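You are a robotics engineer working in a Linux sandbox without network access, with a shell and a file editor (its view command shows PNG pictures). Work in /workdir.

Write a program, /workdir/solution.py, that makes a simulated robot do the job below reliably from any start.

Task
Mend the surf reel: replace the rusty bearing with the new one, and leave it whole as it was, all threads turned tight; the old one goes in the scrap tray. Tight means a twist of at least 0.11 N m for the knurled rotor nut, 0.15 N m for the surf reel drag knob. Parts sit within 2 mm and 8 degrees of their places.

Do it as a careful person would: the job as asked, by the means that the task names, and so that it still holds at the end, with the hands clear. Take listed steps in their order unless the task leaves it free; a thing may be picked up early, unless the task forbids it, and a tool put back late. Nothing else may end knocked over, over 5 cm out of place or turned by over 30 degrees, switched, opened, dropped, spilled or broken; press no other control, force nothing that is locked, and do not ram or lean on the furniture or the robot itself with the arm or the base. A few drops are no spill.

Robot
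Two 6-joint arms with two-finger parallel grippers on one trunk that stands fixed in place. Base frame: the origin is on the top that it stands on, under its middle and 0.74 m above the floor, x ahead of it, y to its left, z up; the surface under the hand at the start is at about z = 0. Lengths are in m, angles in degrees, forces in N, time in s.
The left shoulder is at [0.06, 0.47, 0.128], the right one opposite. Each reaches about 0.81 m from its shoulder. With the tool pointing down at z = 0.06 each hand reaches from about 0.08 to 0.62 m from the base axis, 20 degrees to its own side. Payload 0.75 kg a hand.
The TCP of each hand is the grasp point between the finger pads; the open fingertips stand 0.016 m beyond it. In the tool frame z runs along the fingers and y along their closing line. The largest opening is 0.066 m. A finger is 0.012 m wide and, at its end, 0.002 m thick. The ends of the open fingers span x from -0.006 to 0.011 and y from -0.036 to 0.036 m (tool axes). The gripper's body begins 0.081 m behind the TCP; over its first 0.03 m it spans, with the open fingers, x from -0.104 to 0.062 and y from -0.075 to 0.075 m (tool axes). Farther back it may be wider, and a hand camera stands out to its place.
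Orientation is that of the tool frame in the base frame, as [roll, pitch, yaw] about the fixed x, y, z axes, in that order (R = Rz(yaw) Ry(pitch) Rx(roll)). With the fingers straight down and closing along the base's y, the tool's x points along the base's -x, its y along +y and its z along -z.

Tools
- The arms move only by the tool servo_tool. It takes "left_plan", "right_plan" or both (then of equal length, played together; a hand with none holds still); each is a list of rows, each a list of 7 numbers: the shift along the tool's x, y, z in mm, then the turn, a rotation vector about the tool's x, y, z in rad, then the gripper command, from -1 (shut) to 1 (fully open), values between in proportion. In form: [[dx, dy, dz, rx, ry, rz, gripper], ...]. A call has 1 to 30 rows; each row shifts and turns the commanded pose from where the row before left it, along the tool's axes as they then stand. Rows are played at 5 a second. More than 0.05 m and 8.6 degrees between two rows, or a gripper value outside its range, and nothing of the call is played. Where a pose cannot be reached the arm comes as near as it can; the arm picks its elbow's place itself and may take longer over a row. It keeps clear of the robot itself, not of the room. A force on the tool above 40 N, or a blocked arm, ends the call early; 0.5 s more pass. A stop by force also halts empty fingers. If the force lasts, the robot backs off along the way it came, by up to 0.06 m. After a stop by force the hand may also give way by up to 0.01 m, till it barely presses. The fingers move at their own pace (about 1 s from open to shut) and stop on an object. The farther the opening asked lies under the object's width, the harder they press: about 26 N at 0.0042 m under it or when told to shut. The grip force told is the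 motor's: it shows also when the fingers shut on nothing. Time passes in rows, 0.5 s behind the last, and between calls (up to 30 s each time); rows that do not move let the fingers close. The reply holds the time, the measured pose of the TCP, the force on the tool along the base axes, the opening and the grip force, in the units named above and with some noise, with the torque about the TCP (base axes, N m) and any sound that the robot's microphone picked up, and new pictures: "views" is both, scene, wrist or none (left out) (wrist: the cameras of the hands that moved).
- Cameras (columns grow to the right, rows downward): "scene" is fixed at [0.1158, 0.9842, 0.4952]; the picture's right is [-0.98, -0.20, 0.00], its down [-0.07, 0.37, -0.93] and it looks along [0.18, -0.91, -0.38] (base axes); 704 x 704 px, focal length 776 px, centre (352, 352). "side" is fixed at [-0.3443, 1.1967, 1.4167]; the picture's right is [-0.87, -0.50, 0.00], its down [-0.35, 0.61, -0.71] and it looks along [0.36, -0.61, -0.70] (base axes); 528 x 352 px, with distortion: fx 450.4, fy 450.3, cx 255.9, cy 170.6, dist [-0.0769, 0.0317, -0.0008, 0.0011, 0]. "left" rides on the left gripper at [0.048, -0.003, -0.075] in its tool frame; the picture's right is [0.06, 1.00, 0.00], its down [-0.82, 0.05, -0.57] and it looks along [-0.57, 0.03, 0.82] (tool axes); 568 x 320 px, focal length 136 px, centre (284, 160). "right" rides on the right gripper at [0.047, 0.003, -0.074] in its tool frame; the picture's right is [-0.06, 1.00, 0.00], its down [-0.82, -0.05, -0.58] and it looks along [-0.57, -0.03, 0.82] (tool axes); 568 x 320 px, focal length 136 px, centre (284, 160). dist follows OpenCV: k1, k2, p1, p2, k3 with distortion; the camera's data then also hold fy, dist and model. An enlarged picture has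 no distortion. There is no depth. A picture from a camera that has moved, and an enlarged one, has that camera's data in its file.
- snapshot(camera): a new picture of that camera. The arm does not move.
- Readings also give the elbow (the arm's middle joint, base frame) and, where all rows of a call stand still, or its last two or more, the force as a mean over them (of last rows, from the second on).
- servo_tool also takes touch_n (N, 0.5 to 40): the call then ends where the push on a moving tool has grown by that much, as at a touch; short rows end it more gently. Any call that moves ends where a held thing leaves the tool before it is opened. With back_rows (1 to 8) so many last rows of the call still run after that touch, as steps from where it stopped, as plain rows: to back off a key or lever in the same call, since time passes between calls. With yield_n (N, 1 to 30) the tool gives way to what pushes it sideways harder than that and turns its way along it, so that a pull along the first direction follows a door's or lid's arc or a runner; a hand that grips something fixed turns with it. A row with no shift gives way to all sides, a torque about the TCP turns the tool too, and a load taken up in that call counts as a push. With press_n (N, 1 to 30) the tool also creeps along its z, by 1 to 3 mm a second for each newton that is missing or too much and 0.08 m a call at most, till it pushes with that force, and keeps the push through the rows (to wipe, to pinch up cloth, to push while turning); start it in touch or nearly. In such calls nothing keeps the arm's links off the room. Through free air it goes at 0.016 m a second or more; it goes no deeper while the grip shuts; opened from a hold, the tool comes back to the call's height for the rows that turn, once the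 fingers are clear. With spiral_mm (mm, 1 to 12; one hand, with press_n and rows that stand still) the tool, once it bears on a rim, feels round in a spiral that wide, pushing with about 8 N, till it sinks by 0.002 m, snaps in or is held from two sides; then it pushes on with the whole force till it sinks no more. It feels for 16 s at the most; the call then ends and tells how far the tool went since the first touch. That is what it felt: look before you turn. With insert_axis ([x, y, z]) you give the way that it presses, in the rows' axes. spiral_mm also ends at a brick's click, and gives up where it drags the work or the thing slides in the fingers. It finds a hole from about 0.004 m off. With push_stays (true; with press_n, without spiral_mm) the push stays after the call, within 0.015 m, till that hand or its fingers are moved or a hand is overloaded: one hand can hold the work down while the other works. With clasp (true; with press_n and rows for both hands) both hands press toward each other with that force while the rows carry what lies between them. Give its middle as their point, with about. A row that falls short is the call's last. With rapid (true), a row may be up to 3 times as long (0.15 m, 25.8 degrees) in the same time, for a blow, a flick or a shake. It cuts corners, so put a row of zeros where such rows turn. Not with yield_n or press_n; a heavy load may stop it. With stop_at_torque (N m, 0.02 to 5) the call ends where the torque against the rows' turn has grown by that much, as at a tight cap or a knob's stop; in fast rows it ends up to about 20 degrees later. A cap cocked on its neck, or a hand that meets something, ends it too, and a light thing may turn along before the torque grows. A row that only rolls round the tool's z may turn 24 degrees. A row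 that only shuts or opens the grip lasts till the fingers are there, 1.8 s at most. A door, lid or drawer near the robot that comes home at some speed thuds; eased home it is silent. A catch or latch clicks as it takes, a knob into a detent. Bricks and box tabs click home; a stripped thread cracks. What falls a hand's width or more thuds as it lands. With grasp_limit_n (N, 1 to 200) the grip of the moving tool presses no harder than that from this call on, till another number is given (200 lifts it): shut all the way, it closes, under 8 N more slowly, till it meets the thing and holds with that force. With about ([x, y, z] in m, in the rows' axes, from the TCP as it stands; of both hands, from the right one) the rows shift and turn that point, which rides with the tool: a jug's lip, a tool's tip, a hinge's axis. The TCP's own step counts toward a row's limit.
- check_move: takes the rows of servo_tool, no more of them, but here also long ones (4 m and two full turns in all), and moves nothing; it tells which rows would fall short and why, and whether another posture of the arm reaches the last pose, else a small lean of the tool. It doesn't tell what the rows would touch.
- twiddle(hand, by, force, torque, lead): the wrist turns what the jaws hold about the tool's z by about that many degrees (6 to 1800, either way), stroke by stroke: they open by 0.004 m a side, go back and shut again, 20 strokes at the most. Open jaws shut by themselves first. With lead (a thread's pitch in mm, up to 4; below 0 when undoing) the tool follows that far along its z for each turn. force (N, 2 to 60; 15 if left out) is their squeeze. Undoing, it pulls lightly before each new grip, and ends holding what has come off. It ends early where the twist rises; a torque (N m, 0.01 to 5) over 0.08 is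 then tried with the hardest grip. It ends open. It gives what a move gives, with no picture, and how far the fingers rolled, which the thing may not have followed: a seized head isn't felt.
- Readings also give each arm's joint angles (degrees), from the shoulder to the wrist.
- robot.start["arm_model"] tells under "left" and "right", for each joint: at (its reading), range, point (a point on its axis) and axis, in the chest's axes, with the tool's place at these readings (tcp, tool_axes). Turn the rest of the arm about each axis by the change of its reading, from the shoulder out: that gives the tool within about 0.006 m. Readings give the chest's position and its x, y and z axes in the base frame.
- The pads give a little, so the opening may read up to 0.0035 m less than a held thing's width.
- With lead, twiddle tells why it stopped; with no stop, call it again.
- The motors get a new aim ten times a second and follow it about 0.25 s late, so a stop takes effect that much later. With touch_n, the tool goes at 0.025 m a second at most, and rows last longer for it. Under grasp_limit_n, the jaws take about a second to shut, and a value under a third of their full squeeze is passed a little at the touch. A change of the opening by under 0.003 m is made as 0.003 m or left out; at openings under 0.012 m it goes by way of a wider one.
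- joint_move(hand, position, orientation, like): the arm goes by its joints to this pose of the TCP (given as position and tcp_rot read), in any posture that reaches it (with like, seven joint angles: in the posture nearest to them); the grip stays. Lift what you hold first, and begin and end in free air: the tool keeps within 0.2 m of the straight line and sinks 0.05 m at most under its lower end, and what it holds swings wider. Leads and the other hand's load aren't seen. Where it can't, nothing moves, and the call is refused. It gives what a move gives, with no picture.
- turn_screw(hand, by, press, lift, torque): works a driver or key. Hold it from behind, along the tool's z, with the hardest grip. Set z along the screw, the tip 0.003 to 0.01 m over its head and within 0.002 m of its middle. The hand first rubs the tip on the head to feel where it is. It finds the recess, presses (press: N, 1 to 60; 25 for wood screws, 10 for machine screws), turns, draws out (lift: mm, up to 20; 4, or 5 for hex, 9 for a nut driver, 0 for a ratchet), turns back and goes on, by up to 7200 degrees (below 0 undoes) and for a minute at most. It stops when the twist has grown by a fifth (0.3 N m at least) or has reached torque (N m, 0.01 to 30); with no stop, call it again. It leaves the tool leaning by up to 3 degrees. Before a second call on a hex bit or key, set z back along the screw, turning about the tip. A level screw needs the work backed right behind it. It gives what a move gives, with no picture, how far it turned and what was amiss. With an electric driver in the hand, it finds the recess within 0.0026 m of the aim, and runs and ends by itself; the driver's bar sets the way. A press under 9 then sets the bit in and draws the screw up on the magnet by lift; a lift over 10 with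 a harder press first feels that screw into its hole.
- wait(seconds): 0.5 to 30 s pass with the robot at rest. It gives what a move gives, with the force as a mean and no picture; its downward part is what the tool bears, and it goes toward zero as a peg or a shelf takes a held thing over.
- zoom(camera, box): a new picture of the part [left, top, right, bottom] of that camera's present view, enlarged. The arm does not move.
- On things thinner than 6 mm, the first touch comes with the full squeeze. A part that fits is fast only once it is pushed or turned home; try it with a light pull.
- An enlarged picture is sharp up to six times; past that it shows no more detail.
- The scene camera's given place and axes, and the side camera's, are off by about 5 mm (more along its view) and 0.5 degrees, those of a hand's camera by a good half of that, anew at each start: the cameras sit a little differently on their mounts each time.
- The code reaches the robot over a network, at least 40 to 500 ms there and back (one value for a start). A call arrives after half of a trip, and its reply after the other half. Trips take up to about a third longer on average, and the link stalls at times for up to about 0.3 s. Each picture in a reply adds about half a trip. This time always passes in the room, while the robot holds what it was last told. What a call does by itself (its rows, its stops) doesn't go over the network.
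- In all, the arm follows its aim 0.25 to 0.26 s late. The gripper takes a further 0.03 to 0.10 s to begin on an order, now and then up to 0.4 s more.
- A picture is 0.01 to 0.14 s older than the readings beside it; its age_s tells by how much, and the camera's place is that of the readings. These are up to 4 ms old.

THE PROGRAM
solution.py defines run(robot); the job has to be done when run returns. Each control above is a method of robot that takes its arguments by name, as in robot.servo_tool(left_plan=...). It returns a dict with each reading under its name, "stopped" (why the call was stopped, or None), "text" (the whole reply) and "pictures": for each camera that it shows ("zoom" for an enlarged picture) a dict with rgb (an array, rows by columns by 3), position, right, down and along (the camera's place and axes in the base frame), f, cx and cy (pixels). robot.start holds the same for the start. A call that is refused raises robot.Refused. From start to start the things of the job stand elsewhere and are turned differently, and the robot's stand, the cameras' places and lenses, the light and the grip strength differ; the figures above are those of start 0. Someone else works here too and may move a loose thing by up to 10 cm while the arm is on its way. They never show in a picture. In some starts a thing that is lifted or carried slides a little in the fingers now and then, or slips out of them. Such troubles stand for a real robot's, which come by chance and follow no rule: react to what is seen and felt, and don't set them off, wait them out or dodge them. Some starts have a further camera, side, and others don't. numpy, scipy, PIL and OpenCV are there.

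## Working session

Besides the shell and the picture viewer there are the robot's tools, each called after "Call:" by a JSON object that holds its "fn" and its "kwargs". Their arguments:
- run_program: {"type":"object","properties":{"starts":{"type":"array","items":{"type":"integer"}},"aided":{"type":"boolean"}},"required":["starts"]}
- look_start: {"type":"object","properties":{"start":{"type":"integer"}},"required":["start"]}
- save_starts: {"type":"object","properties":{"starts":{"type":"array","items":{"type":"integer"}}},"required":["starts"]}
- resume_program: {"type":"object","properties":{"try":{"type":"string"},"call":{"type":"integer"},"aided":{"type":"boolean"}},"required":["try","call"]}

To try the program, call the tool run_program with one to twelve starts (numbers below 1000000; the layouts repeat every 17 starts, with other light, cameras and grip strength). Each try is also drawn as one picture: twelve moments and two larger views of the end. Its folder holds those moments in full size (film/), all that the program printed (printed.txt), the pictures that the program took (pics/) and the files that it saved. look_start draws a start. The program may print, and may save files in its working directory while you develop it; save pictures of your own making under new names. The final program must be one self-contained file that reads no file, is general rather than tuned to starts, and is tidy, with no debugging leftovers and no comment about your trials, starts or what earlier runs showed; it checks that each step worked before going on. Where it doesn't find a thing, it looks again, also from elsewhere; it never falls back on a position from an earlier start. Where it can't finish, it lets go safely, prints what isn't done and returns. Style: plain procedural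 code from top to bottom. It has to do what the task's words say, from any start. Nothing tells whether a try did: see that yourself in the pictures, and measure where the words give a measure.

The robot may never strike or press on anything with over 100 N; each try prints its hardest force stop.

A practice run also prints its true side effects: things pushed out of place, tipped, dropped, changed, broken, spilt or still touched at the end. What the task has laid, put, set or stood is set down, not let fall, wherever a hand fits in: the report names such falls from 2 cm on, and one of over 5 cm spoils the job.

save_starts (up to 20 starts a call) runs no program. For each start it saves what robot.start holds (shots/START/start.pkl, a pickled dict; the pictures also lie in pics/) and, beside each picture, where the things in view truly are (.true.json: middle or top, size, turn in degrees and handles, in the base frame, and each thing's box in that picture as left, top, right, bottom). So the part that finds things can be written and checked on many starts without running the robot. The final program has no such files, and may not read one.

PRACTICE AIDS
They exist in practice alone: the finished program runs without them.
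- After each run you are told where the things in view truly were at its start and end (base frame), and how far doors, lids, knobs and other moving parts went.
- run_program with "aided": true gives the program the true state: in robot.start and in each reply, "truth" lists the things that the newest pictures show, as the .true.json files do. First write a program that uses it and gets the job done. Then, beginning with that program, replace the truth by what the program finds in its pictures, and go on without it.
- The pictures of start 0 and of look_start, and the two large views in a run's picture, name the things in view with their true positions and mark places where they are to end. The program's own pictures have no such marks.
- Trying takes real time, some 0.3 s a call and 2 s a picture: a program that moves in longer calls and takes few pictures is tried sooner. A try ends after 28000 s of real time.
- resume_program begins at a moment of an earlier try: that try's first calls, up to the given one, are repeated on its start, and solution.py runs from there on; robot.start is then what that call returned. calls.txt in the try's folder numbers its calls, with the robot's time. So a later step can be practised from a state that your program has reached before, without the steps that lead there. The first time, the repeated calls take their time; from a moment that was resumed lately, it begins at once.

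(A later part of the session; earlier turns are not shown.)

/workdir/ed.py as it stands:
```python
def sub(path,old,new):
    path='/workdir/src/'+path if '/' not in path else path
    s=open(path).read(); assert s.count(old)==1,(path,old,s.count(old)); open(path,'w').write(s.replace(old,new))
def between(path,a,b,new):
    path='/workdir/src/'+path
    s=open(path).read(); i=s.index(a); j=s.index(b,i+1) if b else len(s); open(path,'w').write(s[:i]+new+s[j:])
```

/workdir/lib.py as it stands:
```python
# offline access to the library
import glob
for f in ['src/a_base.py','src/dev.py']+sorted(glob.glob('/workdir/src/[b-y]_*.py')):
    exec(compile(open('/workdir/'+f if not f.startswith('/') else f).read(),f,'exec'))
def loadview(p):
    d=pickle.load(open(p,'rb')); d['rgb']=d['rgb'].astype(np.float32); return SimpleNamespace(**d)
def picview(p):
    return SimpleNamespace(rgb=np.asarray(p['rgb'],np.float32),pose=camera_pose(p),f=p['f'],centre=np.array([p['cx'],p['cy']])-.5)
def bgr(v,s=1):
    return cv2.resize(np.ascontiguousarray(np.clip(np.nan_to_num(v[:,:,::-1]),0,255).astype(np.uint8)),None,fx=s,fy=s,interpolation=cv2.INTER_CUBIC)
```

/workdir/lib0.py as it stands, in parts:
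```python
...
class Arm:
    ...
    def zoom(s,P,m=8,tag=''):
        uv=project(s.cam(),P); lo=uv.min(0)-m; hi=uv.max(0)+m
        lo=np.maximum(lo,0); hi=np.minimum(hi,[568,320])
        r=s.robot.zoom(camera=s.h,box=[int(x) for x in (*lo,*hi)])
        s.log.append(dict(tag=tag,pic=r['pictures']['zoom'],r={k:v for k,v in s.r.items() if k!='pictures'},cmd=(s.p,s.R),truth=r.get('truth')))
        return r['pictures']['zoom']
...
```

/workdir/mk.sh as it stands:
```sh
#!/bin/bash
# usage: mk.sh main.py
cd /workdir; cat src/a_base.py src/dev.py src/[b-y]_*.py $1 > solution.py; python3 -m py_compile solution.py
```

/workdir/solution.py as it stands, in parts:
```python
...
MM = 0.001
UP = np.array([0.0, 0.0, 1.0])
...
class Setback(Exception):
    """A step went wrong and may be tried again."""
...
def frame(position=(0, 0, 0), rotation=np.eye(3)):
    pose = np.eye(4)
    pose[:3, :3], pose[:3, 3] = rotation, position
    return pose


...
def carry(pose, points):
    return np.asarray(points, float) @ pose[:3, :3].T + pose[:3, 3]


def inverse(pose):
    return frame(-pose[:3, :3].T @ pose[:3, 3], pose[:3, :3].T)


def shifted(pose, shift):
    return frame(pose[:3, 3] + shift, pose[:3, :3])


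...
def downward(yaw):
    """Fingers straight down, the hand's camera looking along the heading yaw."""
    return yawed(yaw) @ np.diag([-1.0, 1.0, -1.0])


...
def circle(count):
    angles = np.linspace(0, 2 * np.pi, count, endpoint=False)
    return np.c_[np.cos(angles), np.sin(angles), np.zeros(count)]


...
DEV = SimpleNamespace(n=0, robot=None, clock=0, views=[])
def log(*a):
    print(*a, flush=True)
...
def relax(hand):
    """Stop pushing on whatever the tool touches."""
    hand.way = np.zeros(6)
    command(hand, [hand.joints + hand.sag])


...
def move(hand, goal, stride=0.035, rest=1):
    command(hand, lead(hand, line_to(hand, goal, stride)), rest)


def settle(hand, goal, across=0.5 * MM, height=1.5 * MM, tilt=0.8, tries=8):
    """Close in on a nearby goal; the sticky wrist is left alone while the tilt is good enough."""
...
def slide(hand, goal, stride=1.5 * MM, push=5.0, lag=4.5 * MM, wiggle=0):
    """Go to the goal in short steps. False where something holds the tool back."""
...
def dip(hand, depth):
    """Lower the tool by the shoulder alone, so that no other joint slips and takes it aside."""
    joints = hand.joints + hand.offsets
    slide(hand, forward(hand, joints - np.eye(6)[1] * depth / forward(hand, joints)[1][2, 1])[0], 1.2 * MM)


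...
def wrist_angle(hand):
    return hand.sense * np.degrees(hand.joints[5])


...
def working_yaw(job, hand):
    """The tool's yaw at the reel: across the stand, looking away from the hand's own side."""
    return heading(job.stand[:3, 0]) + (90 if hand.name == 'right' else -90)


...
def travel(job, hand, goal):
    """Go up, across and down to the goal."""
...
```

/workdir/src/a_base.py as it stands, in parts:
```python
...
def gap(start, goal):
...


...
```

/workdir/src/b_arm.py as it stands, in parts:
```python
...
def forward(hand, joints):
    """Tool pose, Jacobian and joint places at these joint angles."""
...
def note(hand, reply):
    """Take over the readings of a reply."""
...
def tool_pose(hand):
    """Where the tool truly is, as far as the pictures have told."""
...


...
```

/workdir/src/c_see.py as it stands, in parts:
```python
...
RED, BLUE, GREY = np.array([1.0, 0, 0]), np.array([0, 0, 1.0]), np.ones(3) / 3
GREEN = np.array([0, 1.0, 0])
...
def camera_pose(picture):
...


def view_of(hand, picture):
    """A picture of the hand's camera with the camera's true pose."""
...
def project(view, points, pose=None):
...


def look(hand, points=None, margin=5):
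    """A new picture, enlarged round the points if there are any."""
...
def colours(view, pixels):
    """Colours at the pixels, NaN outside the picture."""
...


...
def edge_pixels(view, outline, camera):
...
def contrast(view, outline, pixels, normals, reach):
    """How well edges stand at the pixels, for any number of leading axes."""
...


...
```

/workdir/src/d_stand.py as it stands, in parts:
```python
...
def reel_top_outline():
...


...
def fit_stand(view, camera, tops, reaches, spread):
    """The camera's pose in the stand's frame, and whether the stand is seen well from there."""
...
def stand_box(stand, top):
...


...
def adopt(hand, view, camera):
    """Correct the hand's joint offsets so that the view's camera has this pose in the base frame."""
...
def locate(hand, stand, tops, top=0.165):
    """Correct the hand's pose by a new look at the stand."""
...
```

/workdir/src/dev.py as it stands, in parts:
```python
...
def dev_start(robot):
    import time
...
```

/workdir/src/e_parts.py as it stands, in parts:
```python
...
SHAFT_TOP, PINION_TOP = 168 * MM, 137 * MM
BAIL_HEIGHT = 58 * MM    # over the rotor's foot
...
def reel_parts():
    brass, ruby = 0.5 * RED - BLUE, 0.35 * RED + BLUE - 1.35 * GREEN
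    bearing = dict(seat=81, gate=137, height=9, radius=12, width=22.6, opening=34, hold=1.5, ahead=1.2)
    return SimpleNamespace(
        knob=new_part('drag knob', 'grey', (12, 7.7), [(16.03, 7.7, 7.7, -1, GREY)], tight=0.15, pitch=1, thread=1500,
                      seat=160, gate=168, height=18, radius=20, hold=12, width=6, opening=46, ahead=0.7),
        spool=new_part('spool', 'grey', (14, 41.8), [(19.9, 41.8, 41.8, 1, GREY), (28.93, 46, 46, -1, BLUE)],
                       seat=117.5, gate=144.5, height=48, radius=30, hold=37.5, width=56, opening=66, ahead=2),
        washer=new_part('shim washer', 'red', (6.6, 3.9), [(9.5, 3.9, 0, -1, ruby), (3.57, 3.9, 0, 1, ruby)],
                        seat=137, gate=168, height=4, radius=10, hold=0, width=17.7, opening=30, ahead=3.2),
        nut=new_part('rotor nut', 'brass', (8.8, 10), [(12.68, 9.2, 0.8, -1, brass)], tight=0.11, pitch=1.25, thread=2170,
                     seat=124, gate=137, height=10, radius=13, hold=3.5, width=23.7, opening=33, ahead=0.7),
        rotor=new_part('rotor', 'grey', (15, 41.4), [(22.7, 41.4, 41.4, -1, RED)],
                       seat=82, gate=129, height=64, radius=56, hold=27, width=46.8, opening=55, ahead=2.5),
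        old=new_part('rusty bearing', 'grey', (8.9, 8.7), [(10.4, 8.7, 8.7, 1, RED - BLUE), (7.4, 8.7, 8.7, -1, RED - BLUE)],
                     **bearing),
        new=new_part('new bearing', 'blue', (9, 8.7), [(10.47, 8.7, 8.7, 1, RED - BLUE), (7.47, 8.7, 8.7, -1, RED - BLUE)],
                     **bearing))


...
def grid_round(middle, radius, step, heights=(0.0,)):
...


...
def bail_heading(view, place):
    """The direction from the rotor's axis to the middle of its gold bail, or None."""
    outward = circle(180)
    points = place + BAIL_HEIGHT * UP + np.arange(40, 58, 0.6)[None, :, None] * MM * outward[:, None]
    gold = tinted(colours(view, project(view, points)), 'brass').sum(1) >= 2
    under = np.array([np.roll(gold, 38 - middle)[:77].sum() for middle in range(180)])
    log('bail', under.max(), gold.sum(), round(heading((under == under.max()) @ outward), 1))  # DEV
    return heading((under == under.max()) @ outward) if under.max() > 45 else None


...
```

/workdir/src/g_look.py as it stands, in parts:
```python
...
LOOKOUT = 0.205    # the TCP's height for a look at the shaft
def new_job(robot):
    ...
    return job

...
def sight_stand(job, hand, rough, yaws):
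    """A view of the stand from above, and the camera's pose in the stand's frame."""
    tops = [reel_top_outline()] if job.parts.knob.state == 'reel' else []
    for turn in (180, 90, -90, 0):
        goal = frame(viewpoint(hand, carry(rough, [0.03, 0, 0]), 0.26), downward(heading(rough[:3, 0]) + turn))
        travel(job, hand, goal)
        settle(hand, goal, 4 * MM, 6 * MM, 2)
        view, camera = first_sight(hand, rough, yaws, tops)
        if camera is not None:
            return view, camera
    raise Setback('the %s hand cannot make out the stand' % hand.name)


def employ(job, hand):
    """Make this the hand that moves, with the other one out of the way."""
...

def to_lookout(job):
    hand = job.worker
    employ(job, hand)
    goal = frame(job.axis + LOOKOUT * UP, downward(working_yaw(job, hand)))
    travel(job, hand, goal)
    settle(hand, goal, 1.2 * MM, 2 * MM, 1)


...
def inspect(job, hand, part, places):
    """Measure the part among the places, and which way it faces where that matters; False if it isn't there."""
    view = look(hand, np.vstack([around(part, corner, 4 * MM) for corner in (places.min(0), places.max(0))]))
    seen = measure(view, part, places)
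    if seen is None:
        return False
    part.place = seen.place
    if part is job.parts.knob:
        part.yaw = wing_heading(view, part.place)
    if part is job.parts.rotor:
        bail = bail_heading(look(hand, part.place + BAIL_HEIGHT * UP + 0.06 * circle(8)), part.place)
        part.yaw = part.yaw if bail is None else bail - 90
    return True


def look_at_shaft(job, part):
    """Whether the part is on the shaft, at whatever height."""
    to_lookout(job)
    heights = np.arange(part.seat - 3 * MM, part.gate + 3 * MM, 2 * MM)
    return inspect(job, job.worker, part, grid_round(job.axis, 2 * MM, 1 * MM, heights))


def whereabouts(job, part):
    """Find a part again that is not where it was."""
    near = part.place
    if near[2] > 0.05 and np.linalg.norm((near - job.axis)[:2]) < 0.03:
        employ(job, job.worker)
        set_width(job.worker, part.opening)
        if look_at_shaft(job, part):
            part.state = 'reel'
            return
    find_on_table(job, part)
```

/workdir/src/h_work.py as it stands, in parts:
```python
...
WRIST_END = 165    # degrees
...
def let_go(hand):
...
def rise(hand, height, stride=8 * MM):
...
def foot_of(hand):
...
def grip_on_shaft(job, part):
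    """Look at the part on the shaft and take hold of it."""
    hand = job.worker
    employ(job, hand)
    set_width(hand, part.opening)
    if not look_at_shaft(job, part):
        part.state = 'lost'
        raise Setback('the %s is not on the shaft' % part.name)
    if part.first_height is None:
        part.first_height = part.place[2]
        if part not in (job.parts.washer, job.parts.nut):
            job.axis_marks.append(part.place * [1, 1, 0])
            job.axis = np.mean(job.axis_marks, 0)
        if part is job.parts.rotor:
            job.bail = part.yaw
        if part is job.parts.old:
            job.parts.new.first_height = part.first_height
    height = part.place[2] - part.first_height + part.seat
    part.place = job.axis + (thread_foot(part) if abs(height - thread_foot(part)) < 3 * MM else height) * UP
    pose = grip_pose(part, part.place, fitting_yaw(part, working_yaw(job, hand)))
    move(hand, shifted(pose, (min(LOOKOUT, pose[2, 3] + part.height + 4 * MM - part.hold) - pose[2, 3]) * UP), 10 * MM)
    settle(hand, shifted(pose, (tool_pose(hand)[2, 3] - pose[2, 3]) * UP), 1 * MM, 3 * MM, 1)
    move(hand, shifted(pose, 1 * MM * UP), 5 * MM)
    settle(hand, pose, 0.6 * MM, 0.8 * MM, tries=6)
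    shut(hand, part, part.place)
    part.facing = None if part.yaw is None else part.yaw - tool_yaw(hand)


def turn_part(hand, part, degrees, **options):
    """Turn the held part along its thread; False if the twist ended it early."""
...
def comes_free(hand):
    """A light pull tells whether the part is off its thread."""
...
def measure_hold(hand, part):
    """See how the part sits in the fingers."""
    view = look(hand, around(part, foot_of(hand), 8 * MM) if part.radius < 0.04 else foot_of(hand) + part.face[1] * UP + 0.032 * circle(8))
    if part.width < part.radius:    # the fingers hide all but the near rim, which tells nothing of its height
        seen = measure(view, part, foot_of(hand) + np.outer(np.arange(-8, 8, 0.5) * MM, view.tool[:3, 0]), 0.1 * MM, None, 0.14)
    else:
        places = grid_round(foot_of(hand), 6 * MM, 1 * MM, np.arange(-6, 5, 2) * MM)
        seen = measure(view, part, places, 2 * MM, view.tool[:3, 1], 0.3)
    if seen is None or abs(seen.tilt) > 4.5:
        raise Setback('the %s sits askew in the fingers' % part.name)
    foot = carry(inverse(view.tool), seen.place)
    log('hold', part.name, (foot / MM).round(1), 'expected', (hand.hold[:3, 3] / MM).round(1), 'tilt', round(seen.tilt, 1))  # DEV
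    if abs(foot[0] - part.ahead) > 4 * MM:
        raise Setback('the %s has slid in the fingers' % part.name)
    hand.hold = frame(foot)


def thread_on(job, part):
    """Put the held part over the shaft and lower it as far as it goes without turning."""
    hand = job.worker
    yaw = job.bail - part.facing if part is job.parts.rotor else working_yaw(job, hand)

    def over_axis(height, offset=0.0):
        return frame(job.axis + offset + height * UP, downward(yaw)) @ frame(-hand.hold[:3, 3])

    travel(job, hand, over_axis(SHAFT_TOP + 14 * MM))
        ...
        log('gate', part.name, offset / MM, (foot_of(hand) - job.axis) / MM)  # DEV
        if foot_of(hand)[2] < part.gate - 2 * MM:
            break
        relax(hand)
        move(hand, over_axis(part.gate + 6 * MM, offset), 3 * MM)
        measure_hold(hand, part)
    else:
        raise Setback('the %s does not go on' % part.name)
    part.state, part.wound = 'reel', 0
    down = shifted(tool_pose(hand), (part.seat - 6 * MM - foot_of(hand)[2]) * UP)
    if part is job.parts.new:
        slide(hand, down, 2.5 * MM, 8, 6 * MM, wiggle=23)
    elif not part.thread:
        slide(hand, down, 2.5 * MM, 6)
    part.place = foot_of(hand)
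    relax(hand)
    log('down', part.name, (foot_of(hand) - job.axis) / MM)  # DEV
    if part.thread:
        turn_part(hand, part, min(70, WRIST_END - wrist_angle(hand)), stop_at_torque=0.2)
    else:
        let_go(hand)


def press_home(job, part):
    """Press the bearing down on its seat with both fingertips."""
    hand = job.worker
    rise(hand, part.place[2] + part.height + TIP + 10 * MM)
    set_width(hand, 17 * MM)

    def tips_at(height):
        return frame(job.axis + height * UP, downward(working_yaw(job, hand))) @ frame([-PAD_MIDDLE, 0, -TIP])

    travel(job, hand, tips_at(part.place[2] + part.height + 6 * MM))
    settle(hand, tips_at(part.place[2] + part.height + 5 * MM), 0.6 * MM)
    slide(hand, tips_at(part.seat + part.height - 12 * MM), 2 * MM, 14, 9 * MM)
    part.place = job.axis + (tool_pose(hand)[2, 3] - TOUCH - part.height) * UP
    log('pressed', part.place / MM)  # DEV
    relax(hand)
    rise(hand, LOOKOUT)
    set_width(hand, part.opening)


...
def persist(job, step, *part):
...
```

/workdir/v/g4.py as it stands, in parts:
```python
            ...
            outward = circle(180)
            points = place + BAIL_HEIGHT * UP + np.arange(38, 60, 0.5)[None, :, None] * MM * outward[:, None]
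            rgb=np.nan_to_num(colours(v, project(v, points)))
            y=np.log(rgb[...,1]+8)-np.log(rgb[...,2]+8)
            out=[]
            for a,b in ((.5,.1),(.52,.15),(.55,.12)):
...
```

```bash
cd /workdir && cat ed.py && cat lg.sh && grep -n "locate(\|view_of\|SHAFT_TOP\|PINION_TOP" src/*.py lib.py fake.py | cut -c1-170 && python3 - <<'E'
from ed import *
between('c_see.py','def view_of(','def project(','''def view_of(hand, reply, camera):
    """A picture of the hand's camera with the camera's true pose."""
    note(hand, reply)
    picture, tool = reply['pictures'][camera], tool_pose(hand)
    return SimpleNamespace(
        rgb=cv2.GaussianBlur(np.asarray(picture['rgb'], np.float32), (0, 0), 0.8), joints=hand.joints, tool=tool,
        pose=tool @ hand.mount, f=picture['f'], centre=np.array([picture['cx'], picture['cy']]) - 0.5)


''')
E
sed -n 14,30p src/c_see.py
```

```text
def sub(path,old,new):
    path='/workdir/src/'+path if '/' not in path else path
    s=open(path).read(); assert s.count(old)==1,(path,old,s.count(old)); open(path,'w').write(s.replace(old,new))
def between(path,a,b,new):
    path='/workdir/src/'+path
    s=open(path).read(); i=s.index(a); j=s.index(b,i+1) if b else len(s); open(path,'w').write(s[:i]+new+s[j:])
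#!/bin/bash
# short log of a run
grep -v "slide z\|^settled\|twists\|^     T\|^shut on\|^unscrew\|^screw\|tighten\|^bail\|^tray\|^tug\|stand fit\|plate match" runs/$1/printed.txt | cut -c1-${2:-150}
src/c_see.py:15:def view_of(hand, picture):
src/c_see.py:33:        return keep(hand, view_of(hand, hand.robot.snapshot(camera=hand.name)['pictures'][hand.name]))
src/c_see.py:42:    return keep(hand, view_of(hand, hand.robot.zoom(camera=hand.name, box=box)['pictures']['zoom']))
src/d_stand.py:96:def locate(hand, stand, tops, top=0.165):
src/e_parts.py:3:SHAFT_TOP, PINION_TOP = 168 * MM, 137 * MM
src/g_look.py:115:        if not locate(job.worker, stand, [reel_top_outline()]):
src/h_work.py:224:    rise(hand, tool_pose(hand)[2, 3] + SHAFT_TOP + 10 * MM - foot_of(hand)[2], 5 * MM)
src/h_work.py:225:    if foot_of(hand)[2] < SHAFT_TOP + 3 * MM:
src/h_work.py:255:    travel(job, hand, over_axis(SHAFT_TOP + 14 * MM))
src/h_work.py:257:    settle(hand, over_axis(SHAFT_TOP + 6 * MM), 0.8 * MM)
src/h_work.py:258:    if part.gate < SHAFT_TOP and not slide(hand, over_axis(part.gate + 5 * MM), 4 * MM, 7, 6 * MM):

def view_of(hand, reply, camera):
    """A picture of the hand's camera with the camera's true pose."""
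    note(hand, reply)
    picture, tool = reply['pictures'][camera], tool_pose(hand)
    return SimpleNamespace(
        rgb=cv2.GaussianBlur(np.asarray(picture['rgb'], np.float32), (0, 0), 0.8), joints=hand.joints, tool=tool,
        pose=tool @ hand.mount, f=picture['f'], centre=np.array([picture['cx'], picture['cy']]) - 0.5)


def project(view, points, pose=None):
    local = carry(inverse(view.pose if pose is None else pose), points)
    return view.centre + view.f * local[..., :2] / np.maximum(local[..., 2:], 0.005)


def look(hand, points=None, margin=5):
    """A new picture, enlarged round the points if there are any."""
```

```bash
cd /workdir && python3 - <<'E'
from ed import *
sub('c_see.py',"view_of(hand, hand.robot.snapshot(camera=hand.name)['pictures'][hand.name])","view_of(hand, hand.robot.snapshot(camera=hand.name), hand.name)")
sub('c_see.py',"view_of(hand, hand.robot.zoom(camera=hand.name, box=box)['pictures']['zoom'])","view_of(hand, hand.robot.zoom(camera=hand.name, box=box), 'zoom')")
between('d_stand.py','def locate(',None,'''def locate(hand, stand):
    """Correct the hand's pose by a close look at the whole reel on its stand."""
    view, tops = look(hand, stand_box(stand, 0.165)), reel_top_outline()
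    camera = inverse(stand) @ view.pose
    shifts = grid_round(np.zeros(3), 9 * MM, 1 * MM, np.arange(-4, 5, 2) * MM)
    scores = contrast(view, tops, project(view, tops[:, :3] - shifts[:, None], camera), edge_pixels(view, tops, camera)[1], 3)
    camera, seen = fit_stand(view, shifted(camera, shifts[scores.argmax()]), [tops], (12, 8, 5, 3, 3), 10 * MM)
    return seen and adopt(hand, view, stand @ camera)


''')
sub('g_look.py',"locate(job.worker, stand, [reel_top_outline()])","locate(job.worker, stand)")
sub('g_look.py',"carry(rough, [0.03, 0, 0])","carry(rough, [0.05, 0, 0])")
sub('e_parts.py',"SHAFT_TOP, PINION_TOP = 168 * MM, 137 * MM","SHAFT_TOP = 166.3 * MM")
sub('e_parts.py',"seat=81, gate=137,","seat=81, gate=137.4,")
sub('e_parts.py',"seat=160, gate=168,","seat=160, gate=166.3,")
sub('e_parts.py',"seat=117.5, gate=144.5,","seat=117.5, gate=142.8,")
sub('e_parts.py',"seat=137, gate=168,","seat=137, gate=166.3,")
sub('e_parts.py',"seat=124, gate=137,","seat=124, gate=137.4,")
sub('e_parts.py',"seat=82, gate=129,","seat=82, gate=127.2,")
between('e_parts.py',"    points = place + BAIL_HEIGHT","    under = ",'''    points = place + BAIL_HEIGHT * UP + np.arange(38, 60, 0.5)[None, :, None] * MM * outward[:, None]
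    yellow = np.nan_to_num(np.log(colours(view, project(view, points)) + 8) @ (GREEN - BLUE))
    gold = (yellow.max(1) > 0.52) & (yellow.max(1) - np.median(yellow, 1) > 0.15)
''')
sub('g_look.py','''def to_lookout(job):
    hand = job.worker
    employ(job, hand)
    goal = frame(job.axis + LOOKOUT * UP, downward(working_yaw(job, hand)))''','''def to_lookout(job, turn=0):
    hand = job.worker
    employ(job, hand)
    goal = frame(job.axis + LOOKOUT * UP, downward(working_yaw(job, hand) + turn))''')
sub('g_look.py','''        part.yaw = part.yaw if bail is None else bail - 90
    return True''','''        part.yaw = part.yaw if bail is None else bail - 90
        return part.yaw is not None
    return True''')
between('g_look.py','def look_at_shaft(','def whereabouts(','''def look_at_shaft(job, part):
    """Whether the part is on the shaft, at whatever height."""
    places = grid_round(job.axis, 2 * MM, 1 * MM, np.arange(part.seat - 3 * MM, part.gate + 3 * MM, 2 * MM))
    for turn in (0, 30):
        to_lookout(job, turn)
        if inspect(job, job.worker, part, places):
            return True
    return False


''')
sub('h_work.py',"if part not in (job.parts.washer, job.parts.nut):","if part not in (job.parts.washer, job.parts.spool):")
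sub('h_work.py',"view.tool[:3, 0]), 0.1 * MM, None, 0.14)","view.tool[:3, 0]), 1 * MM, None, 0.14)")
sub('h_work.py',"# the fingers hide all but the near rim, which tells nothing of its height","# the fingers hide all but the near rim, which tells little of its height")
between('h_work.py','def thread_on(','def press_home(','''def goes_on(job, part):
    """Whether the part that has been lowered on what it fits on has gone over it; a thread is started."""
    hand = job.worker
    depth = part.gate - foot_of(hand)[2]
    log('gate', part.name, (foot_of(hand) - job.axis) / MM)  # DEV
    if part.thread and depth > (-1.5 if part is job.parts.knob else 2) * MM:
        relax(hand)
        part.wound = 0
        turn_part(hand, part, min(120, WRIST_END - wrist_angle(hand)), stop_at_torque=0.2)
        return depth > 2 * MM or not comes_free(hand)
    if part is job.parts.new and -1 * MM < depth < 2 * MM:
        slide(hand, shifted(tool_pose(hand), -7 * MM * UP), 1.5 * MM, 8, wiggle=23)
    return foot_of(hand)[2] < part.gate - 2 * MM


def thread_on(job, part):
    """Put the held part over the shaft and lower it as far as it goes without screwing."""
    hand = job.worker
    yaw = job.bail - part.facing if part is job.parts.rotor else working_yaw(job, hand)

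    def over_axis(height, offset=0.0):
        return frame(job.axis + offset + height * UP, downward(yaw)) @ frame(-hand.hold[:3, 3])

    travel(job, hand, over_axis(SHAFT_TOP + 15 * MM))
    measure_hold(hand, part)
    settle(hand, over_axis(SHAFT_TOP + 7 * MM), 0.8 * MM)
    if part.gate < SHAFT_TOP and not slide(hand, over_axis(part.gate + 5 * MM), 4 * MM, 7, 6 * MM):
        raise Setback('the %s does not go over the shaft' % part.name)
    for offset in np.r_[np.zeros((2, 3)), 1 * MM * circle(4), 1.8 * MM * circle(6)]:
        above = over_axis(part.gate + 3.5 * MM, offset)
        if settle(hand, above, 0.35 * MM, 2 * MM, tries=10) or settle(hand, above, 0.7 * MM, 2 * MM, 1.2):
            log('above', part.name, offset / MM, (foot_of(hand) - job.axis) / MM)  # DEV
            dip(hand, foot_of(hand)[2] - part.gate + 6 * MM)
            if goes_on(job, part):
                break
            relax(hand)
        rise(hand, over_axis(part.gate + 6 * MM)[2, 3], 3 * MM)
        move(hand, over_axis(part.gate + 6 * MM, offset), 3 * MM)
        measure_hold(hand, part)
    else:
        raise Setback('the %s does not go on' % part.name)
    part.state = 'reel'
    if not part.thread:
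        down = shifted(tool_pose(hand), (part.seat - 6 * MM - foot_of(hand)[2]) * UP)
        if part is job.parts.new:
            slide(hand, down, 2.5 * MM, 8, 6 * MM, wiggle=23)
        else:
            slide(hand, down, 2.5 * MM, 6)
        part.place = foot_of(hand)
        relax(hand)
        let_go(hand)
    log('down', part.name, (foot_of(hand) - job.axis) / MM)  # DEV


''')
E
./mk.sh empty.py && python3 - <<'E'
import re
s=open('/workdir/solution.py').read()
print(len(s.split('\n')))
E
grep -n "part.place" src/h_work.py | head -40
```

```text
1710
41:        plan = plan_grip(job, hand, part, part.place, leans)
50:    for other in sorted(vars(job.parts).values(), key=lambda other: np.linalg.norm(other.place - part.place)):
52:                and np.linalg.norm(other.place - part.place) < 0.12 + other.radius and plan_pick(job, other, job.worker)):
73:    log('PICK', part.name, hand.name, part.place, yaw, lean, room_for(job, hand, part, pose))  # DEV
78:    if not inspect(job, hand, part, grid_round(part.place, 15 * MM, 1.5 * MM, np.array([-4, 0, 4]) * MM)):
81:    pose = grip_pose(part, part.place, fitting_yaw(part, yaw), lean)
91:        part.place = np.r_[part.place[:2], carry(tool_pose(hand), [[-1.5 * MM, 0, TOUCH], [8.3 * MM, 0, TOUCH]])[:, 2].min()]
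92:    shut(hand, part, part.place)
109:    part.state, part.place, part.stray = 'table', np.r_[foot_of(hand)[:2], spot[2]], False
113:    if not inspect(job, hand, part, grid_round(part.place, 12 * MM, 1.5 * MM, np.array([-4, 0, 4]) * MM)):
148:        part.first_height = part.place[2]
150:            job.axis_marks.append(part.place * [1, 1, 0])
156:    height = part.place[2] - part.first_height + part.seat
157:    part.place = job.axis + (thread_foot(part) if abs(height - thread_foot(part)) < 3 * MM else height) * UP
158:    pose = grip_pose(part, part.place, fitting_yaw(part, working_yaw(job, hand)))
163:    shut(hand, part, part.place)
184:    part.place = job.axis + thread_foot(part) * UP
185:    settle(hand, grip_pose(part, part.place, tool_yaw(hand)), 1.2 * MM, 1.2 * MM, 1.2, 4)
186:    shut(hand, part, part.place)
295:        part.place = foot_of(hand)
304:    rise(hand, part.place[2] + part.height + TIP + 10 * MM)
310:    travel(job, hand, tips_at(part.place[2] + part.height + 6 * MM))
311:    settle(hand, tips_at(part.place[2] + part.height + 5 * MM), 0.6 * MM)
313:    part.place = job.axis + (tool_pose(hand)[2, 3] - TOUCH - part.height) * UP
314:    log('pressed', part.place / MM)  # DEV
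366:    part.misfit = abs(part.place[2] - part.first_height) > (3 if part.height < FLAT else 2) * MM
367:    log('SEATED', part.name, (part.place - job.axis) / MM, part.first_height / MM, part.yaw, part.wound)  # DEV
386:        if part.state == 'table' and in_tray(job, part.place):
434:        part.state, part.place = 'lost', foot_of(hand)
```

```bash
cd /workdir && python3 - <<'E'
from ed import *
sub('h_work.py','''        part.wound = 0
        turn_part(hand, part, min(120, WRIST_END - wrist_angle(hand)), stop_at_torque=0.2)
        return depth > 2 * MM or not comes_free(hand)
''','''        part.state, part.wound = 'reel', 0
        turn_part(hand, part, min(120, WRIST_END - wrist_angle(hand)), stop_at_torque=0.2)
        if depth < 2 * MM and comes_free(hand):
            part.state = 'held'
        return part.state == 'reel'
''')
E
./mk.sh empty.py
```

```text
(no output)
```

Call:
{"fn": "run_program", "kwargs": {"starts": [0,11,14,1,2,4,5], "aided": true}}

```text
start 0: the program crashed; ended at 12 s after 7 calls; force stops 0; side effects: none; picture: runs/037_start0/film.png
truly, at the start (base frame, m): new bearing middle [0.229, -0.115, 0.005], turned 141.0 degrees; reel rotor middle [0.225, 0.02, 0.114], turned -90.0 degrees; surf reel spool middle [0.24, 0.02, 0.141], turned -90.0 degrees; surf reel drag knob middle [0.24, 0.02, 0.169], turned -90.0 degrees; scrap top [0.24, 0.21, 0.004], turned -90.0 degrees; scrap tray middle [0.24, 0.21, 0.012], turned -90.0 degrees; leaflet middle [0.529, 0.33, 0.133], turned -96.0 degrees
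truly, at the end (base frame, m): new bearing middle [0.229, -0.115, 0.005], turned 141.0 degrees; reel rotor middle [0.225, 0.02, 0.114], turned -90.0 degrees; surf reel spool middle [0.24, 0.02, 0.141], turned -90.0 degrees; surf reel drag knob middle [0.24, 0.02, 0.169], turned -90.0 degrees; scrap top [0.24, 0.21, 0.004], turned -90.0 degrees; leaflet middle [0.529, 0.33, 0.133], turned -96.0 degrees; scrap tray middle [0.24, 0.21, 0.012], turned -90.0 degrees; yellow ferrule cap middle [0.295, 0.76, 0.009], turned 90.0 degrees
=== find the reel   t=0 real=0 view=0
Traceback (most recent call last):
  File "solution.py", line 1699, in run
    persist(job, *steps[0][1:])
    ~~~~~~~^^^^^^^^^^^^^^^^^^^^
  File "solution.py", line 1679, in persist
    return step(job, *part)
  File "solution.py", line 1120, in find_reel
    prepare(job, job.right)
    ~~~~~~~^^^^^^^^^^^^^^^^
  File "solution.py", line 1073, in prepare
    fits.append(fit_mount(hand))
                ~~~~~~~~~^^^^^^
  File "solution.py", line 550, in fit_mount
    view = look(hand, carry(tool_pose(hand), outline[:, :3]), 16)
  File "solution.py", line 447, in look
    return keep(hand, view_of(hand, hand.robot.zoom(camera=hand.name, box=box), 'zoom'))
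                      ~~~~~~~^^^^^^^^^^^^^^^^^^^^^^^^^^^^^^^^^^^^^^^^^^^^^^^^^^^^^^^^^^
  File "solution.py", line 423, in view_of
    note(hand, reply)
    ~~~~^^^^^^^^^^^^^
  File "solution.py", line 212, in note
    read = frame(reply[hand.name + '_position'],
                 ~~~~~^^^^^^^^^^^^^^^^^^^^^^^^^
KeyError: 'right_position'

start 11: the program crashed; ended at 11 s after 7 calls; force stops 0; side effects: none; picture: runs/037_start11/film.png
truly, at the start (base frame, m): new bearing middle [0.225, -0.113, 0.005], turned 90.0 degrees; reel rotor middle [0.275, -0.03, 0.114], turned -90.0 degrees; surf reel spool middle [0.29, -0.03, 0.141], turned -90.0 degrees; surf reel drag knob middle [0.29, -0.03, 0.169], turned -90.0 degrees; scrap top [0.29, 0.16, 0.004], turned -90.0 degrees; scrap tray middle [0.29, 0.16, 0.012], turned -90.0 degrees; leaflet middle [0.458, 0.364, 0.133], turned -92.0 degrees
truly, at the end (base frame, m): new bearing middle [0.225, -0.113, 0.005], turned 90.0 degrees; reel rotor middle [0.275, -0.03, 0.114], turned -90.0 degrees; surf reel spool middle [0.29, -0.03, 0.141], turned -90.0 degrees; surf reel drag knob middle [0.29, -0.03, 0.169], turned -90.0 degrees; scrap top [0.29, 0.16, 0.004], turned -90.0 degrees; leaflet middle [0.458, 0.364, 0.133], turned -92.0 degrees; yellow ferrule cap middle [0.345, 0.71, 0.009], turned 90.0 degrees; winding check middle [0.245, 0.71, 0.005], turned -90.0 degrees
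=== find the reel   t=0 real=0 view=0
Traceback (most recent call last):
  File "solution.py", line 1699, in run
    persist(job, *steps[0][1:])
    ~~~~~~~^^^^^^^^^^^^^^^^^^^^
  File "solution.py", line 1679, in persist
    return step(job, *part)
  File "solution.py", line 1120, in find_reel
    prepare(job, job.right)
    ~~~~~~~^^^^^^^^^^^^^^^^
  File "solution.py", line 1073, in prepare
    fits.append(fit_mount(hand))
                ~~~~~~~~~^^^^^^
  File "solution.py", line 550, in fit_mount
    view = look(hand, carry(tool_pose(hand), outline[:, :3]), 16)
  File "solution.py", line 447, in look
    return keep(hand, view_of(hand, hand.robot.zoom(camera=hand.name, box=box), 'zoom'))
                      ~~~~~~~^^^^^^^^^^^^^^^^^^^^^^^^^^^^^^^^^^^^^^^^^^^^^^^^^^^^^^^^^^
  File "solution.py", line 423, in view_of
    note(hand, reply)
    ~~~~^^^^^^^^^^^^^
  File "solution.py", line 212, in note
    read = frame(reply[hand.name + '_position'],
                 ~~~~~^^^^^^^^^^^^^^^^^^^^^^^^^
KeyError: 'right_position'

start 14: the program crashed; ended at 12 s after 7 calls; force stops 0; side effects: none; picture: runs/037_start14/film.png
truly, at the start (base frame, m): new bearing middle [0.11, -0.193, 0.005], turned 26.0 degrees; reel rotor middle [0.175, 0.02, 0.114], turned -90.0 degrees; surf reel spool middle [0.19, 0.02, 0.141], turned -90.0 degrees; surf reel drag knob middle [0.19, 0.02, 0.169], turned -90.0 degrees; scrap top [0.19, 0.21, 0.004], turned -90.0 degrees; leaflet middle [0.402, 0.313, 0.133], turned -93.0 degrees; scrap tray middle [0.19, 0.21, 0.012], turned -90.0 degrees
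truly, at the end (base frame, m): new bearing middle [0.11, -0.193, 0.005], turned 26.0 degrees; reel rotor middle [0.175, 0.02, 0.114], turned -90.0 degrees; surf reel spool middle [0.19, 0.02, 0.141], turned -90.0 degrees; surf reel drag knob middle [0.19, 0.02, 0.169], turned -90.0 degrees; scrap top [0.19, 0.21, 0.004], turned -90.0 degrees; leaflet middle [0.402, 0.313, 0.133], turned -93.0 degrees; scrap tray middle [0.19, 0.21, 0.012], turned -90.0 degrees; yellow ferrule cap middle [0.245, 0.76, 0.009], turned 90.0 degrees
=== find the reel   t=0 real=0 view=0
Traceback (most recent call last):
  File "solution.py", line 1699, in run
    persist(job, *steps[0][1:])
    ~~~~~~~^^^^^^^^^^^^^^^^^^^^
  File "solution.py", line 1679, in persist
    return step(job, *part)
  File "solution.py", line 1120, in find_reel
    prepare(job, job.right)
    ~~~~~~~^^^^^^^^^^^^^^^^
  File "solution.py", line 1073, in prepare
    fits.append(fit_mount(hand))
                ~~~~~~~~~^^^^^^
  File "solution.py", line 550, in fit_mount
    view = look(hand, carry(tool_pose(hand), outline[:, :3]), 16)
  File "solution.py", line 447, in look
    return keep(hand, view_of(hand, hand.robot.zoom(camera=hand.name, box=box), 'zoom'))
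                      ~~~~~~~^^^^^^^^^^^^^^^^^^^^^^^^^^^^^^^^^^^^^^^^^^^^^^^^^^^^^^^^^^
  File "solution.py", line 423, in view_of
    note(hand, reply)
    ~~~~^^^^^^^^^^^^^
  File "solution.py", line 212, in note
    read = frame(reply[hand.name + '_position'],
                 ~~~~~^^^^^^^^^^^^^^^^^^^^^^^^^
KeyError: 'right_position'

start 1: the program crashed; ended at 7 s after 6 calls; force stops 0; side effects: none; picture: runs/037_start1/film.png
truly, at the start (base frame, m): new bearing middle [0.482, -0.169, 0.005], turned 61.0 degrees; reel rotor middle [0.275, -0.18, 0.114], turned -90.0 degrees; surf reel spool middle [0.29, -0.18, 0.141], turned -90.0 degrees; surf reel drag knob middle [0.29, -0.18, 0.169], turned -90.0 degrees; scrap top [0.29, 0.01, 0.004], turned -90.0 degrees; yellow ferrule cap middle [0.345, 0.56, 0.009], turned 90.0 degrees; winding check middle [0.245, 0.56, 0.005], turned -90.0 degrees; tapered fore grip middle [0.375, 0.63, 0.017], turned -90.0 degrees; red lock nut middle [0.245, 0.63, 0.007], turned 90.0 degrees; reel seat middle [0.375, 0.7, 0.037], turned -90.0 degrees; scrap tray middle [0.29, 0.01, 0.012], turned -90.0 degrees
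truly, at the end (base frame, m): new bearing middle [0.482, -0.169, 0.005], turned 61.0 degrees; reel rotor middle [0.275, -0.18, 0.114], turned -90.0 degrees; surf reel spool middle [0.29, -0.18, 0.141], turned -90.0 degrees; surf reel drag knob middle [0.29, -0.18, 0.169], turned -90.0 degrees; scrap top [0.29, 0.01, 0.004], turned -90.0 degrees; yellow ferrule cap middle [0.345, 0.56, 0.009], turned 90.0 degrees; winding check middle [0.245, 0.56, 0.005], turned -90.0 degrees; tapered fore grip middle [0.375, 0.63, 0.017], turned -90.0 degrees; red lock nut middle [0.245, 0.63, 0.007], turned 90.0 degrees; reel seat middle [0.375, 0.7, 0.037], turned -90.0 degrees
=== find the reel   t=0 real=0 view=0
Traceback (most recent call last):
  File "solution.py", line 1699, in run
    persist(job, *steps[0][1:])
    ~~~~~~~^^^^^^^^^^^^^^^^^^^^
  File "solution.py", line 1679, in persist
    return step(job, *part)
  File "solution.py", line 1120, in find_reel
    prepare(job, job.right)
    ~~~~~~~^^^^^^^^^^^^^^^^
  File "solution.py", line 1073, in prepare
    fits.append(fit_mount(hand))
                ~~~~~~~~~^^^^^^
  File "solution.py", line 550, in fit_mount
    view = look(hand, carry(tool_pose(hand), outline[:, :3]), 16)
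  File "solution.py", line 447, in look
    return keep(hand, view_of(hand, hand.robot.zoom(camera=hand.name, box=box), 'zoom'))
                      ~~~~~~~^^^^^^^^^^^^^^^^^^^^^^^^^^^^^^^^^^^^^^^^^^^^^^^^^^^^^^^^^^
  File "solution.py", line 423, in view_of
    note(hand, reply)
    ~~~~^^^^^^^^^^^^^
  File "solution.py", line 212, in note
    read = frame(reply[hand.name + '_position'],
                 ~~~~~^^^^^^^^^^^^^^^^^^^^^^^^^
KeyError: 'right_position'

start 2: the program crashed; ended at 9 s after 7 calls; force stops 0; side effects: none; picture: runs/037_start2/film.png
truly, at the start (base frame, m): new bearing middle [0.253, -0.124, 0.005], turned 154.0 degrees; reel rotor middle [0.225, 0.02, 0.114], turned -90.0 degrees; surf reel spool middle [0.24, 0.02, 0.141], turned -90.0 degrees; surf reel drag knob middle [0.24, 0.02, 0.169], turned -90.0 degrees; scrap top [0.24, 0.21, 0.004], turned -90.0 degrees; scrap tray middle [0.24, 0.21, 0.012], turned -90.0 degrees; leaflet middle [0.496, 0.337, 0.133], turned -93.0 degrees
truly, at the end (base frame, m): new bearing middle [0.253, -0.124, 0.005], turned 154.0 degrees; reel rotor middle [0.225, 0.02, 0.114], turned -90.0 degrees; surf reel spool middle [0.24, 0.02, 0.141], turned -90.0 degrees; surf reel drag knob middle [0.24, 0.02, 0.169], turned -90.0 degrees; scrap top [0.24, 0.21, 0.004], turned -90.0 degrees; leaflet middle [0.496, 0.337, 0.133], turned -93.0 degrees; scrap tray middle [0.24, 0.21, 0.012], turned -90.0 degrees; yellow ferrule cap middle [0.295, 0.76, 0.009], turned 90.0 degrees
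=== find the reel   t=0 real=0 view=0
Traceback (most recent call last):
  File "solution.py", line 1699, in run
    persist(job, *steps[0][1:])
    ~~~~~~~^^^^^^^^^^^^^^^^^^^^
  File "solution.py", line 1679, in persist
    return step(job, *part)
  File "solution.py", line 1120, in find_reel
    prepare(job, job.right)
    ~~~~~~~^^^^^^^^^^^^^^^^
  File "solution.py", line 1073, in prepare
    fits.append(fit_mount(hand))
                ~~~~~~~~~^^^^^^
  File "solution.py", line 550, in fit_mount
    view = look(hand, carry(tool_pose(hand), outline[:, :3]), 16)
  File "solution.py", line 447, in look
    return keep(hand, view_of(hand, hand.robot.zoom(camera=hand.name, box=box), 'zoom'))
                      ~~~~~~~^^^^^^^^^^^^^^^^^^^^^^^^^^^^^^^^^^^^^^^^^^^^^^^^^^^^^^^^^^
  File "solution.py", line 423, in view_of
    note(hand, reply)
    ~~~~^^^^^^^^^^^^^
  File "solution.py", line 212, in note
    read = frame(reply[hand.name + '_position'],
                 ~~~~~^^^^^^^^^^^^^^^^^^^^^^^^^
KeyError: 'right_position'

start 4: the program crashed; ended at 11 s after 7 calls; force stops 0; side effects: none; picture: runs/037_start4/film.png
truly, at the start (base frame, m): new bearing middle [0.34, 0.004, 0.005], turned -77.0 degrees; reel rotor middle [0.275, -0.08, 0.114], turned -90.0 degrees; surf reel spool middle [0.29, -0.08, 0.141], turned -90.0 degrees; surf reel drag knob middle [0.29, -0.08, 0.169], turned -90.0 degrees; scrap top [0.29, 0.11, 0.004], turned -90.0 degrees; scrap tray middle [0.29, 0.11, 0.012], turned -90.0 degrees; leaflet middle [0.589, 0.15, 0.133], turned -95.0 degrees
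truly, at the end (base frame, m): new bearing middle [0.34, 0.004, 0.005], turned -77.0 degrees; reel rotor middle [0.275, -0.08, 0.114], turned -90.0 degrees; surf reel spool middle [0.29, -0.08, 0.141], turned -90.0 degrees; surf reel drag knob middle [0.29, -0.08, 0.169], turned -90.0 degrees; scrap top [0.29, 0.11, 0.004], turned -90.0 degrees; yellow ferrule cap middle [0.345, 0.66, 0.009], turned 90.0 degrees; winding check middle [0.245, 0.66, 0.005], turned -90.0 degrees; tapered fore grip middle [0.375, 0.73, 0.017], turned -90.0 degrees; red lock nut middle [0.245, 0.73, 0.007], turned 90.0 degrees
=== find the reel   t=0 real=0 view=0
Traceback (most recent call last):
  File "solution.py", line 1699, in run
    persist(job, *steps[0][1:])
    ~~~~~~~^^^^^^^^^^^^^^^^^^^^
  File "solution.py", line 1679, in persist
    return step(job, *part)
  File "solution.py", line 1120, in find_reel
    prepare(job, job.right)
    ~~~~~~~^^^^^^^^^^^^^^^^
  File "solution.py", line 1073, in prepare
    fits.append(fit_mount(hand))
                ~~~~~~~~~^^^^^^
  File "solution.py", line 550, in fit_mount
    view = look(hand, carry(tool_pose(hand), outline[:, :3]), 16)
  File "solution.py", line 447, in look
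    return keep(hand, view_of(hand, hand.robot.zoom(camera=hand.name, box=box), 'zoom'))
                      ~~~~~~~^^^^^^^^^^^^^^^^^^^^^^^^^^^^^^^^^^^^^^^^^^^^^^^^^^^^^^^^^^
  File "solution.py", line 423, in view_of
    note(hand, reply)
    ~~~~^^^^^^^^^^^^^
  File "solution.py", line 212, in note
    read = frame(reply[hand.name + '_position'],
                 ~~~~~^^^^^^^^^^^^^^^^^^^^^^^^^
KeyError: 'right_position'

start 5: the program crashed; ended at 11 s after 7 calls; force stops 0; side effects: none; picture: runs/037_start5/film.png
truly, at the start (base frame, m): new bearing middle [0.367, -0.12, 0.005], turned -133.0 degrees; reel rotor middle [0.225, 0.02, 0.114], turned -90.0 degrees; surf reel spool middle [0.24, 0.02, 0.141], turned -90.0 degrees; surf reel drag knob middle [0.24, 0.02, 0.169], turned -90.0 degrees; scrap top [0.24, 0.21, 0.004], turned -90.0 degrees; leaflet middle [0.513, 0.241, 0.133], turned -73.0 degrees; scrap tray middle [0.24, 0.21, 0.012], turned -90.0 degrees
truly, at the end (base frame, m): new bearing middle [0.367, -0.12, 0.005], turned -133.0 degrees; reel rotor middle [0.225, 0.02, 0.114], turned -90.0 degrees; surf reel spool middle [0.24, 0.02, 0.141], turned -90.0 degrees; surf reel drag knob middle [0.24, 0.02, 0.169], turned -90.0 degrees; scrap top [0.24, 0.21, 0.004], turned -90.0 degrees; leaflet middle [0.513, 0.241, 0.133], turned -73.0 degrees; scrap tray middle [0.24, 0.21, 0.012], turned -90.0 degrees; yellow ferrule cap middle [0.295, 0.76, 0.009], turned 90.0 degrees
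=== find the reel   t=0 real=0 view=0
Traceback (most recent call last):
  File "solution.py", line 1699, in run
    persist(job, *steps[0][1:])
    ~~~~~~~^^^^^^^^^^^^^^^^^^^^
  File "solution.py", line 1679, in persist
    return step(job, *part)
  File "solution.py", line 1120, in find_reel
    prepare(job, job.right)
    ~~~~~~~^^^^^^^^^^^^^^^^
  File "solution.py", line 1073, in prepare
    fits.append(fit_mount(hand))
                ~~~~~~~~~^^^^^^
  File "solution.py", line 550, in fit_mount
    view = look(hand, carry(tool_pose(hand), outline[:, :3]), 16)
  File "solution.py", line 447, in look
    return keep(hand, view_of(hand, hand.robot.zoom(camera=hand.name, box=box), 'zoom'))
                      ~~~~~~~^^^^^^^^^^^^^^^^^^^^^^^^^^^^^^^^^^^^^^^^^^^^^^^^^^^^^^^^^^
  File "solution.py", line 423, in view_of
    note(hand, reply)
    ~~~~^^^^^^^^^^^^^
  File "solution.py", line 212, in note
    read = frame(reply[hand.name + '_position'],
                 ~~~~~^^^^^^^^^^^^^^^^^^^^^^^^^
KeyError: 'right_position'
```

```bash
cd /workdir && python3 - <<'E'
from ed import *
sub('c_see.py',"view_of(hand, hand.robot.snapshot(camera=hand.name), hand.name)","view_of(hand, hand.robot.snapshot(camera=hand.name)['pictures'][hand.name])")
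sub('c_see.py',"view_of(hand, hand.robot.zoom(camera=hand.name, box=box), 'zoom')","view_of(hand, hand.robot.zoom(camera=hand.name, box=box)['pictures']['zoom'])")
sub('c_see.py','''def view_of(hand, reply, camera):
    """A picture of the hand's camera with the camera's true pose."""
    note(hand, reply)
    picture, tool = reply['pictures'][camera], tool_pose(hand)
''','''def view_of(hand, picture):
    """A picture that the resting hand's camera took, with the camera's true pose."""
    tool = tool_pose(hand)
    log('     drift', (gap(forward(hand, hand.joints)[0] @ hand.told_mount, camera_pose(picture)) * [1e3, 1e3, 1e3, 57, 57, 57]).round(1))  # DEV
''')
E
sed -i 's/\\|^tug/\\|^tug\\|^     drift/' lg.sh
cat > x.py <<'E'
def run(robot):
    dev_start(robot)
    job = new_job(robot)
    persist(job, find_reel)
    persist(job, survey)
    persist(job, take_off, job.parts.knob)
    persist(job, put_on, job.parts.knob)
E
./mk.sh x.py; grep -n "rest=0\|, 0)$" src/*.py | head
```

```text
src/f_plan.py:164:            costs += 5 * np.maximum(0.13 + part.radius - np.linalg.norm(spots - other.place, axis=1), 0)
src/f_plan.py:177:        move(hand, start, 0.015, 0)
src/f_plan.py:179:        move(hand, shifted(start, (height - start[2, 3]) * UP), 0.025, 0)
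src/h_work.py:10:    set_width(hand, 0)
src/h_work.py:151:            job.axis = np.mean(job.axis_marks, 0)
```

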